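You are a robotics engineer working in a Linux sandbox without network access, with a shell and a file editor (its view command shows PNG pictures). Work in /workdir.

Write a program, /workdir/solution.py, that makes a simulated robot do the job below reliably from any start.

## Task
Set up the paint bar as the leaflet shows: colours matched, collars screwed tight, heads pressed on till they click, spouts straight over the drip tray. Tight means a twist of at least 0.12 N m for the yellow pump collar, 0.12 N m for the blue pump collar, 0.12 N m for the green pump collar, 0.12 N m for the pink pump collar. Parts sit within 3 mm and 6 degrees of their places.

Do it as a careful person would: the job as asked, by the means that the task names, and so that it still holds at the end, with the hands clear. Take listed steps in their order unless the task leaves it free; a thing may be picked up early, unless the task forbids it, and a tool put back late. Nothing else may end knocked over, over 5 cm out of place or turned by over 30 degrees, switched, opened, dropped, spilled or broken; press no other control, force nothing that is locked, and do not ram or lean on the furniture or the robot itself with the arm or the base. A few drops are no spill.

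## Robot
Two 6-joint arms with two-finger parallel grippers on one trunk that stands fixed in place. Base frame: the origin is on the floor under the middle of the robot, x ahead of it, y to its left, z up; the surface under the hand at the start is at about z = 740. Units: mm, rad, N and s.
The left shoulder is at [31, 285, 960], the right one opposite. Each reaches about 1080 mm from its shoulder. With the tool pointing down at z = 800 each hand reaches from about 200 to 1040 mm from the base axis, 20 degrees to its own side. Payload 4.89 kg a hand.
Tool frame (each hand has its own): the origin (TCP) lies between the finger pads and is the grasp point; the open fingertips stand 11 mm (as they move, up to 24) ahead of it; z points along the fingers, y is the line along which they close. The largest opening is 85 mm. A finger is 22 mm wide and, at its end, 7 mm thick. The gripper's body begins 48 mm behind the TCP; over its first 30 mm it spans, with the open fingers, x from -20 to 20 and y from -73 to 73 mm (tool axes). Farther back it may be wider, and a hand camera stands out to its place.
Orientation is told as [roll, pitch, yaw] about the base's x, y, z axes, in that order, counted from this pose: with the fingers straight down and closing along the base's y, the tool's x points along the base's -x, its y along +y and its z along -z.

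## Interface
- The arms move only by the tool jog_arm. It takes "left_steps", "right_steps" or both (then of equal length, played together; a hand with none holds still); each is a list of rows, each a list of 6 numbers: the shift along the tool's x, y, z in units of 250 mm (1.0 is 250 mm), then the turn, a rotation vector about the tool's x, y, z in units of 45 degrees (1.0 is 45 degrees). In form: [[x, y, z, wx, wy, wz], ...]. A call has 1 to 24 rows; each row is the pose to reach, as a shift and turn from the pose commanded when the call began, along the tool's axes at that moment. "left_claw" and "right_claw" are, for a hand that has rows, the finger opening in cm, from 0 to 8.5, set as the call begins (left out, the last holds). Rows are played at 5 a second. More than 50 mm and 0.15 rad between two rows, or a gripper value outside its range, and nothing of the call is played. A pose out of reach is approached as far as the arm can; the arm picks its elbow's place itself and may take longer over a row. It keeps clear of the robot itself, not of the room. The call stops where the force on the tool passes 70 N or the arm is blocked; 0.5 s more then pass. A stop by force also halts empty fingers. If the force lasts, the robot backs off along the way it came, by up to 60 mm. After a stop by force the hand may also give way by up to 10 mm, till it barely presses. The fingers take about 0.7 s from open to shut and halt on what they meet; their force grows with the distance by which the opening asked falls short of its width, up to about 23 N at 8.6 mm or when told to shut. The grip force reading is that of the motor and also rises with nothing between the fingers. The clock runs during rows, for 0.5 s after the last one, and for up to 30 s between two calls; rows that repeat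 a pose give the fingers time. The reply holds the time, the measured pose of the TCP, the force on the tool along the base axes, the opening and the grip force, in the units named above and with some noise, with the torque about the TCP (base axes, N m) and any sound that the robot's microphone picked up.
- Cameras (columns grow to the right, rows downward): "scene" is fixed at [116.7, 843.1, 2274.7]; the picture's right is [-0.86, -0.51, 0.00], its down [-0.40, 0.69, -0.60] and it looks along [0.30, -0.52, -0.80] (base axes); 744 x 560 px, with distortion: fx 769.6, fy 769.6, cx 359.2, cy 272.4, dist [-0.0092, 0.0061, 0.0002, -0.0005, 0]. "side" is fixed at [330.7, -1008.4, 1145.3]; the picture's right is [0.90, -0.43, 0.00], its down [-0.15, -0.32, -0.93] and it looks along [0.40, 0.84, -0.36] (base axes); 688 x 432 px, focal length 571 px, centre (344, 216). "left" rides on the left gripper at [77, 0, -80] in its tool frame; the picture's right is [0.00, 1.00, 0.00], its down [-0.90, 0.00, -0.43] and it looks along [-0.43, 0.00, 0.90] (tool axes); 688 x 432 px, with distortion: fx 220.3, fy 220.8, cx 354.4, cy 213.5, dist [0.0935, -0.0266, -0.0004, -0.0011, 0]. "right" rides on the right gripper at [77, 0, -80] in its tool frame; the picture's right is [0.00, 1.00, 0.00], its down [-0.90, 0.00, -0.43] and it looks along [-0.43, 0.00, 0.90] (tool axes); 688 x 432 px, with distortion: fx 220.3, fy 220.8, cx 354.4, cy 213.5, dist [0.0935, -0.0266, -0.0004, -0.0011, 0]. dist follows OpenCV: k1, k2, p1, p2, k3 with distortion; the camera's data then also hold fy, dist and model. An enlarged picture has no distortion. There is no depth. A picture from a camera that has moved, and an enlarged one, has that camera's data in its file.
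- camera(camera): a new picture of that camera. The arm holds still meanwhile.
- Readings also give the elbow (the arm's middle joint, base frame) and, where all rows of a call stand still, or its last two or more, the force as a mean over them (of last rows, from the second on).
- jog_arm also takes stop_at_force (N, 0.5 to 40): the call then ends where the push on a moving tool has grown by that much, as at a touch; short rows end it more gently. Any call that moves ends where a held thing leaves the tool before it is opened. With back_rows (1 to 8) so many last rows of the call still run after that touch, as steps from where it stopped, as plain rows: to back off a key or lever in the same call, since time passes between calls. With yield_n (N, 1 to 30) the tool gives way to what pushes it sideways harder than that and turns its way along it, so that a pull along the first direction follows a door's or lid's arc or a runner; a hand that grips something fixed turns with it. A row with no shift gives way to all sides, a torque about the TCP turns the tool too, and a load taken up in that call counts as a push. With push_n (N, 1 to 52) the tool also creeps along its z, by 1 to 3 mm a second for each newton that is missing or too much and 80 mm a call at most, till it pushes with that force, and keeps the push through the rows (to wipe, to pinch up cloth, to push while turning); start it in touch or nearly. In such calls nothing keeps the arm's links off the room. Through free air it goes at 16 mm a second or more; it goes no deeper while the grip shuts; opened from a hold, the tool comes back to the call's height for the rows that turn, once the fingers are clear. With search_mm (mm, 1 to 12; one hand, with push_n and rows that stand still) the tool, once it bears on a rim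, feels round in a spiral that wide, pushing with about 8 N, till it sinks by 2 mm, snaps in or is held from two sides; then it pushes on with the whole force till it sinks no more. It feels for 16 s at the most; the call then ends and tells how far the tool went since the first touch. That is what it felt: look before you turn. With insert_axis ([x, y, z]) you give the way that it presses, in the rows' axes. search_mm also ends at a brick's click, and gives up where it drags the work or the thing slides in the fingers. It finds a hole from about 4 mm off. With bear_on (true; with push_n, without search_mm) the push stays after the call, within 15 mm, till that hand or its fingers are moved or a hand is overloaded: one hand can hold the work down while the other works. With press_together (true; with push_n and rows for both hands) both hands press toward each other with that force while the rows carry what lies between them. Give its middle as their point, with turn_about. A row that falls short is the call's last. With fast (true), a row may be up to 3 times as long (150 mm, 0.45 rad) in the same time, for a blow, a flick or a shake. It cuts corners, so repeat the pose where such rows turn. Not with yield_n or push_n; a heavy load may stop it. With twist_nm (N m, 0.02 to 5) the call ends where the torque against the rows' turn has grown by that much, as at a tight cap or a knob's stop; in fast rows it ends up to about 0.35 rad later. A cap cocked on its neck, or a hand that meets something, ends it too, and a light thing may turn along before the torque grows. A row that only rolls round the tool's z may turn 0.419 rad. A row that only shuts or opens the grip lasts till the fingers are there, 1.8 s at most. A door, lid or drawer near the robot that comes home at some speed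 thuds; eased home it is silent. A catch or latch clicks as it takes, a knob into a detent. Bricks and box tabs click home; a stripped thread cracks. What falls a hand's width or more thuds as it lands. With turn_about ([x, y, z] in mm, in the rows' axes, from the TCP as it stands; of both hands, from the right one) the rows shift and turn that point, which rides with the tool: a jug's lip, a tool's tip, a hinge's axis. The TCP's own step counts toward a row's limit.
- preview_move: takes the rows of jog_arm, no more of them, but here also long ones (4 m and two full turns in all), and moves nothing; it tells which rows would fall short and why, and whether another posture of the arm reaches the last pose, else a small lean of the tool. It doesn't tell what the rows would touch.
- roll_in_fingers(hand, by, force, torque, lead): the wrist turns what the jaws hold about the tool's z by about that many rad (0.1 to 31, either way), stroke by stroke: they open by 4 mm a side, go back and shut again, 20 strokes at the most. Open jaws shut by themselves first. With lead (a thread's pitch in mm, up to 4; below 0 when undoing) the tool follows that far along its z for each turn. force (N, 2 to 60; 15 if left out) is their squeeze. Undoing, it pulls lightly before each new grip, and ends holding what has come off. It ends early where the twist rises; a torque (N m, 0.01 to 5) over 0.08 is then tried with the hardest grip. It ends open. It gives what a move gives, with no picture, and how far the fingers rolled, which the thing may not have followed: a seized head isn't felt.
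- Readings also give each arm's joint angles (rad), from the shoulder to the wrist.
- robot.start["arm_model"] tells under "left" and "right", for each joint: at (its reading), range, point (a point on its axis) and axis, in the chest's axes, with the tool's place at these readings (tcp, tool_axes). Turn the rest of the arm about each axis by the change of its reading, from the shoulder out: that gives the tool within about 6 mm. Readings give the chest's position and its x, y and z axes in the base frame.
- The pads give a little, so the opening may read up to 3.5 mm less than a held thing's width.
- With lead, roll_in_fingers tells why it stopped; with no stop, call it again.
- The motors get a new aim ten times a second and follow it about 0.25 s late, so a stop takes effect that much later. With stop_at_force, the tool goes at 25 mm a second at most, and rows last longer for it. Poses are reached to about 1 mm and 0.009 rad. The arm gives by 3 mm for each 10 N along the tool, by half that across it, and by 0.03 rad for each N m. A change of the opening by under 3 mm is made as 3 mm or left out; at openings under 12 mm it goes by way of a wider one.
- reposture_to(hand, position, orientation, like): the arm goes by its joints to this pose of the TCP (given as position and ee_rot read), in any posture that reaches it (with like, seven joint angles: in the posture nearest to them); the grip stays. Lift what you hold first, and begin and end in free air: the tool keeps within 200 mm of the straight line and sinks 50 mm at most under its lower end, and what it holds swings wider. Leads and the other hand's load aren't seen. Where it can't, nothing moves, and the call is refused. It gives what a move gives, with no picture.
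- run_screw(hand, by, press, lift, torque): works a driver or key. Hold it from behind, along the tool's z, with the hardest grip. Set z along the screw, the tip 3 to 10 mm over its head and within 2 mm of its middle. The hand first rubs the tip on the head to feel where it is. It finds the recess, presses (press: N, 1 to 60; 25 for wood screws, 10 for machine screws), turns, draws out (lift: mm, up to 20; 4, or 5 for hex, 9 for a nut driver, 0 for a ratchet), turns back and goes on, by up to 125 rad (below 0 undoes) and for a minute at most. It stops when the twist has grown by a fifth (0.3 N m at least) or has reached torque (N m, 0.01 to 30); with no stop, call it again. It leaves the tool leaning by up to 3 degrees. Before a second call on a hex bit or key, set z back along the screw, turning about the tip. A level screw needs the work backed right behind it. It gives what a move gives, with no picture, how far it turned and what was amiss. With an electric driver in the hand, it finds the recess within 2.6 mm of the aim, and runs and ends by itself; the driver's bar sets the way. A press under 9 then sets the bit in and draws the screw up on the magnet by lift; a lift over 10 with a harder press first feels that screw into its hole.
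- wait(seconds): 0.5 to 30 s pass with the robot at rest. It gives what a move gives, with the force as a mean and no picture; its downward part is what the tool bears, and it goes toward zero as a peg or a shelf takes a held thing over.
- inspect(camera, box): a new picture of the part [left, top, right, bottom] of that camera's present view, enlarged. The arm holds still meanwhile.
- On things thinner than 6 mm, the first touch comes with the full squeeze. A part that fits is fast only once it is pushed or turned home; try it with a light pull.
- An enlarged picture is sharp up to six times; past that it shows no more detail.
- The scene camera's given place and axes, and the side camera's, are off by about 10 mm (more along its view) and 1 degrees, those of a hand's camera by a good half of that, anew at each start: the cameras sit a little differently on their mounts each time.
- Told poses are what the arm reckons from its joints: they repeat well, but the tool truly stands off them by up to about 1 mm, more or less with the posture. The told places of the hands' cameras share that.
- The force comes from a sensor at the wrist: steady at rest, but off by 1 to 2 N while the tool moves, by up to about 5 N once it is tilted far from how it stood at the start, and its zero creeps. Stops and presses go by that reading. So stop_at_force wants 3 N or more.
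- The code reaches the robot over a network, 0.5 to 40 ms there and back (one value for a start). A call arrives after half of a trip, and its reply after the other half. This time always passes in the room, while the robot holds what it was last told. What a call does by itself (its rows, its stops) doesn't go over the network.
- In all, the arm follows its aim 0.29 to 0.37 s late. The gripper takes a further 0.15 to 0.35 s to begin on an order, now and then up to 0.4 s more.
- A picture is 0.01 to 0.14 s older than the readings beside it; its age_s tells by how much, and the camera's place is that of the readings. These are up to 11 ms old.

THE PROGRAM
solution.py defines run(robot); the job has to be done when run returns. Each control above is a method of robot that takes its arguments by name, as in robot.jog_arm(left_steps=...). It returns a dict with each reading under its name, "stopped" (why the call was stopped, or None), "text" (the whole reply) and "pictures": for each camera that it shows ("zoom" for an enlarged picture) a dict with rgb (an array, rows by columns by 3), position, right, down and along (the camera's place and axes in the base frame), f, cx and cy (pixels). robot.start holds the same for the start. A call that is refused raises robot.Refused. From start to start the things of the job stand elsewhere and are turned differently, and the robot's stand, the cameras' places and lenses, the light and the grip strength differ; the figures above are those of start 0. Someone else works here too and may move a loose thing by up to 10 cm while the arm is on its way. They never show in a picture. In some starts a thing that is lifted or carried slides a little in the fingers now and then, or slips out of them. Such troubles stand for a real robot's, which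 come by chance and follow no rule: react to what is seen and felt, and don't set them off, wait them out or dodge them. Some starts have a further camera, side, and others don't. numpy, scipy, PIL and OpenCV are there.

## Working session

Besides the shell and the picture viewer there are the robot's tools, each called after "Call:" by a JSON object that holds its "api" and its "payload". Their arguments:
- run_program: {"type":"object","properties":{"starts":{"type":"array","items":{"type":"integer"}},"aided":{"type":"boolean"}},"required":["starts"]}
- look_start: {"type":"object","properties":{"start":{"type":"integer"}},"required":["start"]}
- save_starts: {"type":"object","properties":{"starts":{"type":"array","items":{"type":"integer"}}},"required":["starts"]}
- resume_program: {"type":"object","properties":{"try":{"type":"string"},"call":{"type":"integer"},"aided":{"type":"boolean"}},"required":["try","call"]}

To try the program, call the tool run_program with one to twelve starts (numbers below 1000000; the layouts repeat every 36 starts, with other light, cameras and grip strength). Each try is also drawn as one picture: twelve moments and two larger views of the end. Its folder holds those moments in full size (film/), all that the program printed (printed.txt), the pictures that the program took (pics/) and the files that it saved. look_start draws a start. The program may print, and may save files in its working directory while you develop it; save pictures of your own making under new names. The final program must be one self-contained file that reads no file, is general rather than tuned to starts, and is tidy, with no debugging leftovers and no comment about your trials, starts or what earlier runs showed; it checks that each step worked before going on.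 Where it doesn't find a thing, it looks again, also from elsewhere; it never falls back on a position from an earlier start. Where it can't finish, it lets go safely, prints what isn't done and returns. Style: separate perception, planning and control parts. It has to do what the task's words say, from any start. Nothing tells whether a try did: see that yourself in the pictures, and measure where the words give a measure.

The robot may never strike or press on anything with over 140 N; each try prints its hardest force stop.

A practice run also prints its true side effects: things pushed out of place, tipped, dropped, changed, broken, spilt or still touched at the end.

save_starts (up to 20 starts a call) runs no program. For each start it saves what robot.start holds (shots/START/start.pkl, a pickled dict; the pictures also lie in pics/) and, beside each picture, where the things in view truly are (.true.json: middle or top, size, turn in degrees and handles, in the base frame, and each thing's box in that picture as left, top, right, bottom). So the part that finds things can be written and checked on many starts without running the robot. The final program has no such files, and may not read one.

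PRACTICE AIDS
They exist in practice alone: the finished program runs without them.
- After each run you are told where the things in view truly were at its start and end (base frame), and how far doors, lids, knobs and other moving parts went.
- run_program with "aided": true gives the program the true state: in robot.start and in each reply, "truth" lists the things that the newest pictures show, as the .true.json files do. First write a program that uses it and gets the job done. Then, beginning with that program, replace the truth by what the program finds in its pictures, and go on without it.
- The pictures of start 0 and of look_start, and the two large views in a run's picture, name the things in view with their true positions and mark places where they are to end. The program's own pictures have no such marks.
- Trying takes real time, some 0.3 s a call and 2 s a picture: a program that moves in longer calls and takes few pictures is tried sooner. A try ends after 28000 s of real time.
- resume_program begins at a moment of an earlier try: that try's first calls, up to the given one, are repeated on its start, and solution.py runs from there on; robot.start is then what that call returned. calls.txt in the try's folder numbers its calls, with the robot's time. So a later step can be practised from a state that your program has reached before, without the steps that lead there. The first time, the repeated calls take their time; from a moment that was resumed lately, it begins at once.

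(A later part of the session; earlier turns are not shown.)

```bash
cd /workdir; ls -R runs/002_start0; cat runs/002_start0/calls.txt; cat runs/002_start0/printed.txt | head -20
```

```text
runs/002_start0:
calls.txt
film
film.png
pics
printed.txt
solution.py

runs/002_start0/film:
00_0s.png
01_0s.png
02_0s.png
03_0s.png
04_0s.png
05_0s.png
06_1s.png
07_1s.png
08_1s.png
09_1s.png
10_1s.png
11_1s.png

runs/002_start0/pics:
000_left.json
000_left.png
000_right.json
000_right.png
000_scene.json
000_scene.png
000_side.json
000_side.png
001_zoom.json
001_zoom.png
002_zoom.json
002_zoom.png
003_zoom.json
003_zoom.png
004_zoom.json
004_zoom.png
005_zoom.json
005_zoom.png
006_zoom.json
006_zoom.png
007_zoom.json
007_zoom.png
008_zoom.json
008_zoom.png
009_zoom.json
009_zoom.png
010_zoom.json
010_zoom.png
011_zoom.json
011_zoom.png
1 0.1 s inspect
2 0.1 s inspect
3 0.1 s inspect
4 0.1 s inspect
5 0.1 s inspect
6 0.1 s inspect
7 0.2 s inspect
8 0.2 s inspect
9 0.2 s inspect
10 0.2 s inspect
11 0.2 s inspect
12 1.1 s jog_arm
2.11 times; it has an f, cx and cy of its own
{'position': array([ 116.7,  843.1, 2274.7]), 'right': array([-0.8631, -0.5051,  0.    ]), 'down': array([-0.4048,  0.6917, -0.5981]), 'along': array([ 0.3021, -0.5162, -0.8014]), 'f': 1972.9, 'cx': 651.9, 'cy': 455.0, 'age_s': 0.052} (564, 744, 3)
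{'position': array([ 520.8,  165.1, 1129.5]), 'right': array([ 0.001 ,  1.    , -0.0011]), 'down': array([ 9.026e-01, -5.000e-04,  4.303e-01]), 'along': array([ 0.4303, -0.0013, -0.9026]), 'f': 705.8, 'cx': 701.8, 'cy': 196.2, 'age_s': 0.024} (433, 688, 3)
{'stopped': None, 'text': "time: 1.1\nleft_position: [597.9, 165.2, 1049.2]\nleft_ee_rot: [0.0, 0.0, 0.0]\nleft_ft_force: [-0.2, -0.2, 0.1]\nleft_mean force: [-0.01, -0.01, 0.03]\nleft_ft_torque: [0.02, -0.02, 0.0]\nleft_finger_gap: 85.1\nleft_grasp_force: 0.1\nleft_joint angles: [0.215, 0.229, 0.0, 1.555, 1.784, 1.571, 0.215]\nleft_elbow: [152.8, 393.1, 1374.1]\nright_position: [564.5, -445.7, 1031.0]\nright_ee_rot: [0.0, 0.002, 0.002]\nright_ft_force: [0.0, 0.0, 0.2]\nright_mean force: [-0.01, 0.01, 0.01]\nright_ft_torque: [0.01, 0.0, 0.0]\nright_finger_gap: 85.1\nright_grasp_force: 0.1\nright_joint angles: [-0.319, 0.026, 0.0, 1.833, 1.859, 1.571, -0.321]\nright_elbow: [72.9, -417.1, 1385.1]\nleft joints allow a turn about the tool's z of: [3.142, -2.793]\nchest position: [-0.2, -0.2, 960.0]\nchest axes: [[1.0, 0.0, 0.0], [0.0, 1.0, 0.0], [0.0, 0.0, 1.0]]", 'time': 1.1, 'left_position': [597.9, 165.2, 1049.2], 'left_ee_rot': [0.0, 0.0, 0.0], 'left_ft_force': [-0.2, -0.2, 0.1], 'left_mean force': [-0.01, -0.01, 0.03], 'left_ft_torque': [0.02, -0.02, 0.0], 'left_finger_gap': 85.1, 'left_grasp_force': 0.1, 'left_joint angles': [0.215, 0.229, 0.0, 1.555, 1.784, 1.571, 0.215], 'left_elbow': [152.8, 393.1, 1374.1], 'right_position': [564.5, -445.7, 1031.0], 'right_ee_rot': [0.0, 0.002, 0.002], 'right_ft_force': [0.0, 0.0, 0.2], 'right_mean force': [-0.01, 0.01, 0.01], 'right_ft_torque': [0.01, 0.0, 0.0], 'right_finger_gap': 85.1, 'right_grasp_force': 0.1, 'right_joint angles': [-0.319, 0.026, 0.0, 1.833, 1.859, 1.571, -0.321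], 'right_elbow': [72.9, -417.1, 1385.1], "left joints allow a turn about the tool's z of": [3.142, -2.793], 'chest position': [-0.2, -0.2, 960.0], 'chest axes': [[1.0, 0.0, 0.0], [0.0, 1.0, 0.0], [0.0, 0.0, 1.0]], 'pictures': {}}
```

View /workdir/runs/002_start0/pics/001_zoom.png

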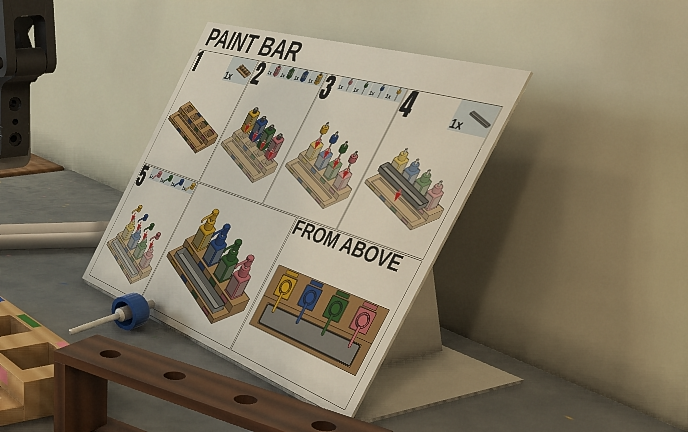

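View /workdir/runs/002_start0/pics/006_zoom.png

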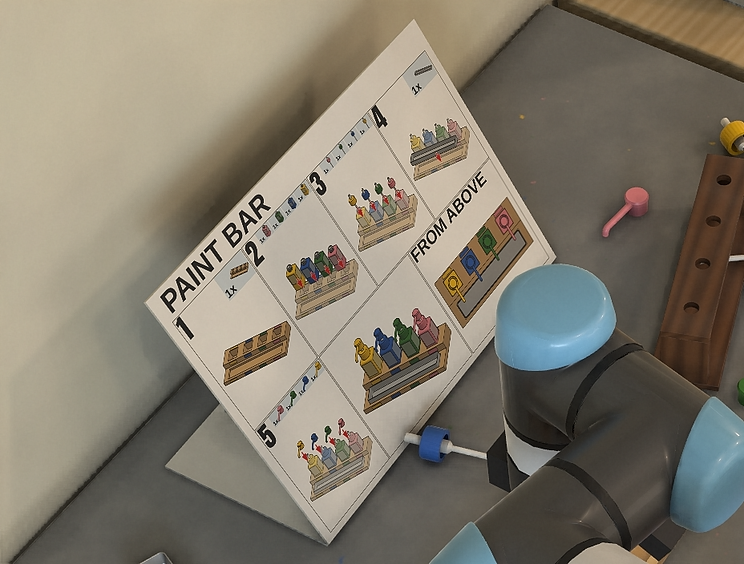

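View /workdir/runs/002_start0/pics/007_zoom.png

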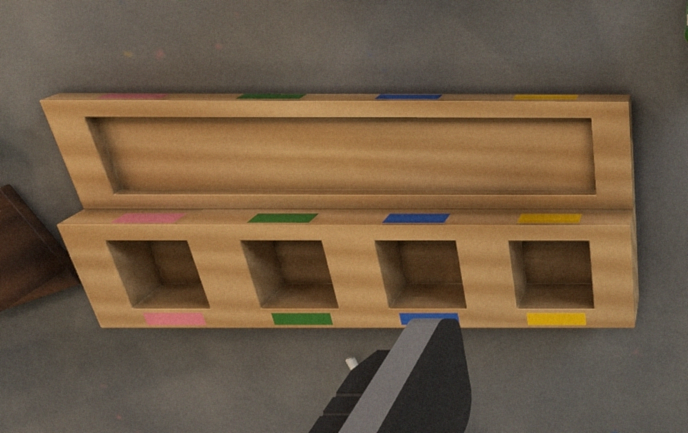

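View /workdir/runs/002_start0/pics/008_zoom.png

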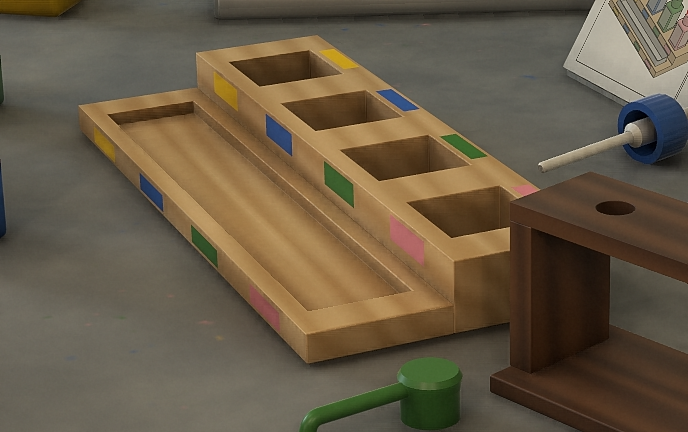

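View /workdir/runs/002_start0/pics/009_zoom.png

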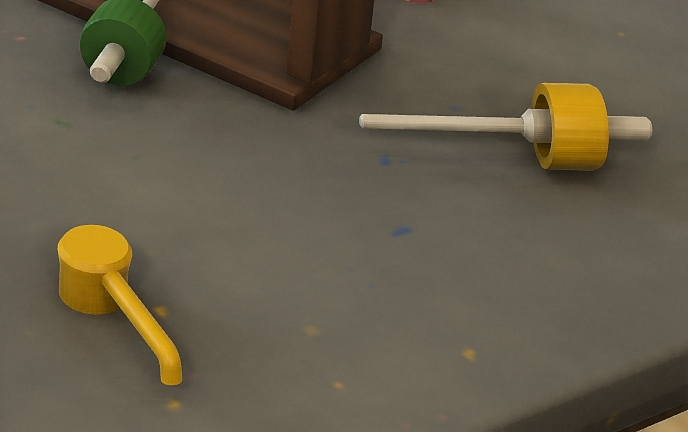

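View /workdir/runs/002_start0/pics/010_zoom.png

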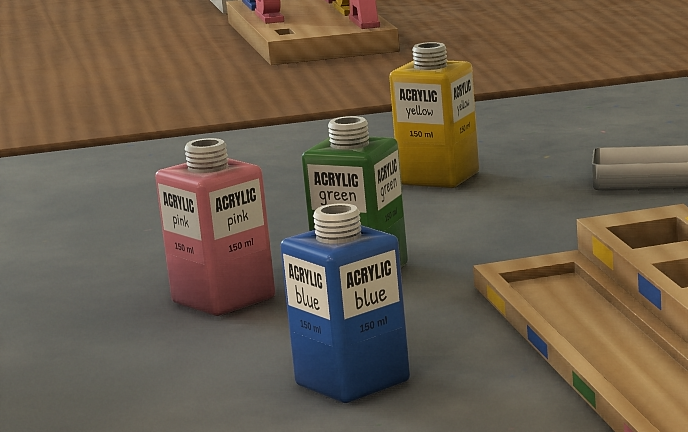

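```bash
cd /workdir; mkdir -p dev view; cat > dev/common.py <<'E'
import pickle, json, glob, numpy as np, cv2
def truth(i):
    th={}
    for f in glob.glob(f'/workdir/shots/{i}/pics/*.true.json'):
        for t in json.load(open(f))['things']: th[t['name']]=t
    return th
def start(i): return pickle.load(open(f'/workdir/shots/{i}/start.pkl','rb'))
def montage(ims,cols,scale=1.0):
    ims=[cv2.resize(i,None,fx=scale,fy=scale,interpolation=cv2.INTER_AREA) if scale!=1 else i for i in ims]
    h=max(i.shape[0] for i in ims); w=max(i.shape[1] for i in ims)
    rows=(len(ims)+cols-1)//cols
    out=np.zeros((rows*h,cols*w,3),np.uint8)
    for k,i in enumerate(ims):
        if i.ndim==2: i=np.dstack([i]*3)
        out[k//cols*h:k//cols*h+i.shape[0],k%cols*w:k%cols*w+i.shape[1]]=i
    return out
def save(name,rgb): cv2.imwrite('/workdir/view/'+name,np.ascontiguousarray(rgb[...,::-1]) if rgb.ndim==3 else rgb)
E
cd dev; python3 - <<'E'
from common import *
S=[start(i) for i in range(36)]
for k in range(3):
    save(f'scenes{k}.png',montage([S[i]['pictures']['scene']['rgb'] for i in range(k*12,k*12+12)],4,0.62))
for i in range(36):
    th=truth(i); p=S[i]['pictures']
    g=lambda n:(th[n]['centre'],th[n]['yaw']) if n in th else None
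    print(i,len(p),len(th),g('paint bar stand'),g('pump holder'),g('leaflet'),p['scene']['position'],p['scene']['f'],p['left']['f'],p['left']['rgb'].shape)
names=set()
for i in range(36): names|=set(truth(i))
print(names)
E
```

```text
0 4 15 ([709.0, -40.0, 758.0], -90.0) ([772.0, -364.0, 780.0], -71.0) None [ 116.7  843.1 2274.7] 769.6 220.3 (432, 688, 3)
1 4 15 ([759.0, 10.0, 758.0], -90.0) ([856.0, -345.0, 780.0], -89.0) None [1085.3 -519.  1777.6] 474.3 220.3 (432, 688, 3)
2 4 15 ([659.0, -40.0, 758.0], -90.0) ([749.0, -375.0, 780.0], -90.0) None [ 766.7  717.3 1554.2] 740.1 220.3 (432, 688, 3)
3 4 15 ([709.0, -40.0, 758.0], -90.0) ([799.0, -375.0, 780.0], -90.0) None [ 345.2  733.6 1402.9] 705.7 220.3 (432, 688, 3)
4 4 14 ([809.0, 60.0, 758.0], -90.0) None None [  172.1 -1108.3  2262.1] 769.6 220.3 (432, 688, 3)
5 4 15 ([759.0, -90.0, 758.0], -90.0) ([849.0, -425.0, 780.0], -90.0) None [ 951.5 -715.8 1712.2] 437.0 220.3 (432, 688, 3)
6 4 15 ([759.0, -90.0, 758.0], -90.0) ([852.0, -472.0, 780.0], -102.0) None [ 521.4  639.3 1548. ] 542.5 220.3 (432, 688, 3)
7 4 16 ([609.0, -40.0, 758.0], -90.0) ([686.0, -377.0, 780.0], -86.0) ([923.0, -70.0, 873.0], -90.0) [ 937.4 -798.3 2013.3] 646.5 220.3 (432, 688, 3)
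8 4 15 ([809.0, 10.0, 758.0], -90.0) ([884.0, -372.0, 780.0], -78.0) None [ 173.3 -953.7 2317.6] 769.6 220.3 (432, 688, 3)
9 4 15 ([659.0, 110.0, 758.0], -90.0) ([749.0, -225.0, 780.0], -90.0) None [ 935.3  787.3 1563.5] 535.8 220.3 (432, 688, 3)
10 4 15 ([759.0, -40.0, 758.0], -90.0) ([873.0, -360.0, 780.0], -85.0) None [ 627.5  784.2 2107.9] 639.7 220.3 (432, 688, 3)
11 4 16 ([659.0, 60.0, 758.0], -90.0) ([749.0, -275.0, 780.0], -90.0) ([979.0, 80.0, 873.0], -89.0) [ 880.2 -720.9 2005.6] 622.7 220.3 (432, 688, 3)
12 4 15 ([659.0, 110.0, 758.0], -90.0) ([736.0, -228.0, 780.0], -74.0) None [ 940.9 -542.7 1611.5] 491.0 220.3 (432, 688, 3)
13 4 15 ([709.0, -40.0, 758.0], -90.0) ([797.0, -379.0, 780.0], -91.0) None [1010.2 -642.2 1674.8] 458.2 220.3 (432, 688, 3)
14 4 15 ([759.0, 10.0, 758.0], -90.0) ([831.0, -354.0, 780.0], -96.0) None [ 659.   683.6 1724.5] 500.5 220.3 (432, 688, 3)
15 4 15 ([709.0, -40.0, 758.0], -90.0) ([784.0, -386.0, 780.0], -92.0) None [ 819.6 -798.3 1528.1] 498.7 220.3 (432, 688, 3)
16 4 15 ([709.0, 10.0, 758.0], -90.0) ([819.0, -297.0, 780.0], -88.0) None [ 977.   604.3 1621.7] 542.1 220.3 (432, 688, 3)
17 4 15 ([659.0, 10.0, 758.0], -90.0) ([732.0, -311.0, 780.0], -89.0) None [ 899.4 -595.  1674.1] 468.3 220.3 (432, 688, 3)
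18 4 15 ([709.0, 60.0, 758.0], -90.0) ([819.0, -290.0, 780.0], -99.0) None [ -24.5 -995.8 1614.3] 769.6 220.3 (432, 688, 3)
19 4 14 ([809.0, 10.0, 758.0], -90.0) None None [ 516.3 -783.5 1576.3] 518.0 220.3 (432, 688, 3)
20 4 15 ([759.0, 110.0, 758.0], -90.0) ([849.0, -225.0, 780.0], -90.0) None [ 928.   787.7 1497. ] 551.8 220.3 (432, 688, 3)
21 4 15 ([759.0, -40.0, 758.0], -90.0) ([832.0, -385.0, 780.0], -80.0) None [ 842.2 -698.4 1705.5] 489.1 220.3 (432, 688, 3)
22 4 15 ([709.0, 60.0, 758.0], -90.0) ([770.0, -276.0, 780.0], -91.0) None [-259.5  938.2 2180.1] 769.6 220.3 (432, 688, 3)
23 4 15 ([709.0, 110.0, 758.0], -90.0) ([794.0, -244.0, 780.0], -89.0) None [1033.2  747.  1603.5] 633.2 220.3 (432, 688, 3)
24 4 15 ([759.0, 60.0, 758.0], -90.0) ([849.0, -275.0, 780.0], -90.0) None [1036.9 -749.4 1480. ] 524.4 220.3 (432, 688, 3)
25 4 14 ([809.0, 110.0, 758.0], -90.0) None None [ 900.9 -555.3 1715. ] 443.6 220.3 (432, 688, 3)
26 4 15 ([709.0, -90.0, 758.0], -90.0) ([799.0, -411.0, 780.0], -89.0) None [ 486.1 -935.5 1453.3] 496.3 220.3 (432, 688, 3)
27 4 15 ([709.0, -90.0, 758.0], -90.0) ([799.0, -425.0, 780.0], -90.0) None [  24.3  971.9 2238.3] 769.6 220.3 (432, 688, 3)
28 4 16 ([659.0, 60.0, 758.0], -90.0) ([774.0, -315.0, 780.0], -84.0) ([978.0, -1.0, 873.0], -86.0) [  95.4  760.1 1419. ] 769.6 220.3 (432, 688, 3)
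29 4 15 ([809.0, 10.0, 758.0], -90.0) ([922.0, -359.0, 780.0], -86.0) None [ 548.  -620.2 1707.6] 512.9 220.3 (432, 688, 3)
30 4 15 ([709.0, 10.0, 758.0], -90.0) ([799.0, -325.0, 780.0], -90.0) None [ 110.9 -658.1 1394.2] 645.8 220.3 (432, 688, 3)
31 4 14 None ([949.0, -375.0, 780.0], -90.0) None [ 958.  -753.1 1683.4] 461.0 220.3 (432, 688, 3)
32 4 15 ([709.0, 60.0, 758.0], -90.0) ([814.0, -320.0, 780.0], -89.0) None [ 818.2  725.6 1653.5] 525.7 220.3 (432, 688, 3)
33 4 14 None ([949.0, -375.0, 780.0], -90.0) None [ 971.6  813.7 1450.9] 571.5 220.3 (432, 688, 3)
34 4 15 ([659.0, -40.0, 758.0], -90.0) ([749.0, -384.0, 780.0], -94.0) None [  -7.6 -783.6 1465.6] 710.4 220.3 (432, 688, 3)
35 4 14 ([759.0, 10.0, 758.0], -90.0) None None [ 481.8 -686.2 1631.2] 533.3 220.3 (432, 688, 3)
{'leaflet', 'square blue bottle', 'square pink bottle', 'pink pump collar', 'green pump head', 'square yellow bottle', 'yellow pump head', 'pump holder', 'square green bottle', 'green pump collar', 'yellow pump collar', 'drip tray', 'pink pump head', 'paint bar stand', 'blue pump collar', 'blue pump head'}
```

View /workdir/view/scenes0.png

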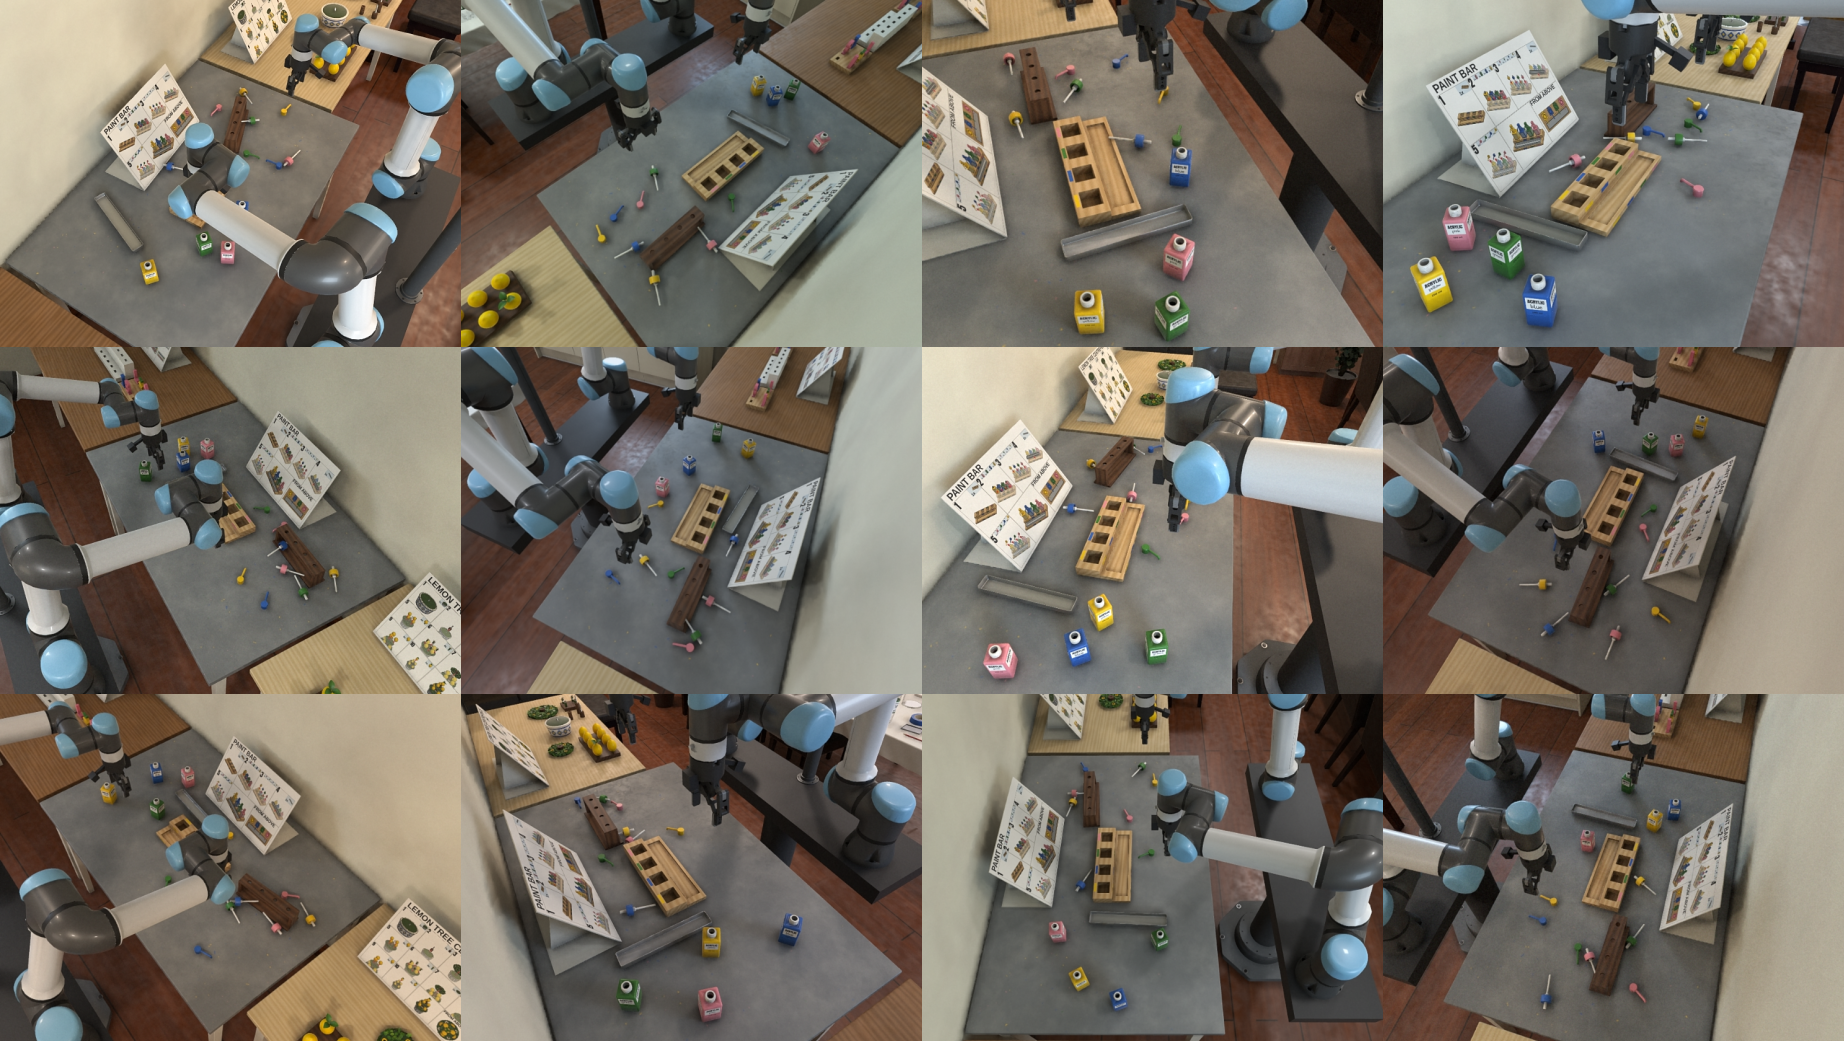

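```bash
cd /workdir/dev; cat > maps.py <<'E'
from common import *
COL={'yellow':(230,200,0),'blue':(30,80,220),'green':(20,150,40),'pink':(255,120,170)}
def draw(i,sc=0.42):
    th=truth(i)
    im=np.full((int(800*sc),int(1400*sc),3),235,np.uint8)
    P=lambda x,y:(int((650-y)*sc),int((1150-x)*sc))
    for n,t in th.items():
        c=np.array(t['centre'][:2]);a=np.radians(t['yaw']);u=np.array([np.cos(a),np.sin(a)]);v=np.array([-u[1],u[0]])
        col=next((COL[k] for k in COL if k in n),(90,60,30))
        sx,sy=t['size'][:2]
        if 'collar' in n: sx,sy=8,110; cv2.circle(im,P(*c),3,col,-1)
        pts=np.array([P(*(c+u*sx/2*p+v*sy/2*q)) for p,q in((1,1),(1,-1),(-1,-1),(-1,1))])
        cv2.polylines(im,[pts],True,col,1,cv2.LINE_AA)
    for x in range(400,1101,100): cv2.putText(im,str(x),(0,P(x,0)[1]),0,0.3,(0,0,0))
    cv2.putText(im,str(i),(40,20),0,0.7,(0,0,0),2)
    cv2.rectangle(im,(0,0),(im.shape[1]-1,im.shape[0]-1),(0,0,0))
    return im
if __name__=='__main__':
    for k in range(3): save(f'maps{k}.png',montage([draw(i) for i in range(k*12,k*12+12)],3))
    import collections
    D=collections.defaultdict(list)
    for i in range(36):
        for n,t in truth(i).items():
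            k=n.split()[-1]; D[k].append(t['centre']+[t['tilt']])
    for k,v in D.items():
        v=np.array(v); print(k,v.min(0),v.max(0))
    for i in range(36):
        for n,t in truth(i).items():
            if 'collar' in n and (t['centre'][2]>757 or abs(t['tilt']-89)>3): print(i,t)
            if 'collar' not in n and t['tilt']: print(i,t)
E
python3 maps.py
```

```text
tray [547.  17. 750.   0.] [948. 464. 750.   0.]
bottle [449. -40. 789.   0.] [1106.  599.  789.    0.]
collar [ 464. -610.  755.   10.] [1025.  208.  803.   92.]
head [ 412. -643.  750.    0.] [1023.  145.  750.    0.]
holder [ 686. -472.  780.    0.] [ 949. -225.  780.    0.]
stand [609. -90. 758.   0.] [809. 110. 758.   0.]
leaflet [923. -70. 873.   0.] [979.  80. 873.   0.]
4 {'name': 'blue pump collar', 'centre': [903.0, -236.0, 764.0], 'size': [33.0, 33.0, 110.0], 'yaw': 100.0, 'tilt': 90, 'foot_top_z': [748.0, 781.0], 'box': [92, 301, 136, 345]}
14 {'name': 'green pump collar', 'centre': [860.0, -344.0, 765.0], 'size': [33.0, 33.0, 110.0], 'yaw': 146.0, 'tilt': 90, 'foot_top_z': [745.0, 784.0], 'box': [89, 294, 139, 314]}
22 {'name': 'blue pump collar', 'centre': [799.0, -359.0, 764.0], 'size': [33.0, 33.0, 110.0], 'yaw': -102.0, 'tilt': 88, 'foot_top_z': [742.0, 785.0], 'box': [-35, 304, -13, 332]}
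24 {'name': 'blue pump collar', 'centre': [659.0, 90.0, 758.0], 'size': [33.0, 33.0, 110.0], 'yaw': -91.0, 'tilt': 92, 'foot_top_z': [739.0, 776.0], 'box': [258, 133, 285, 207]}
27 {'name': 'pink pump collar', 'centre': [837.0, -458.0, 764.0], 'size': [33.0, 33.0, 110.0], 'yaw': -114.0, 'tilt': 90, 'foot_top_z': [748.0, 781.0], 'box': [12, 297, 44, 317]}
31 {'name': 'blue pump collar', 'centre': [913.0, -258.0, 803.0], 'size': [33.0, 33.0, 110.0], 'yaw': 88.0, 'tilt': 10, 'foot_top_z': [745.0, 860.0], 'box': [114, 320, 159, 350]}
```

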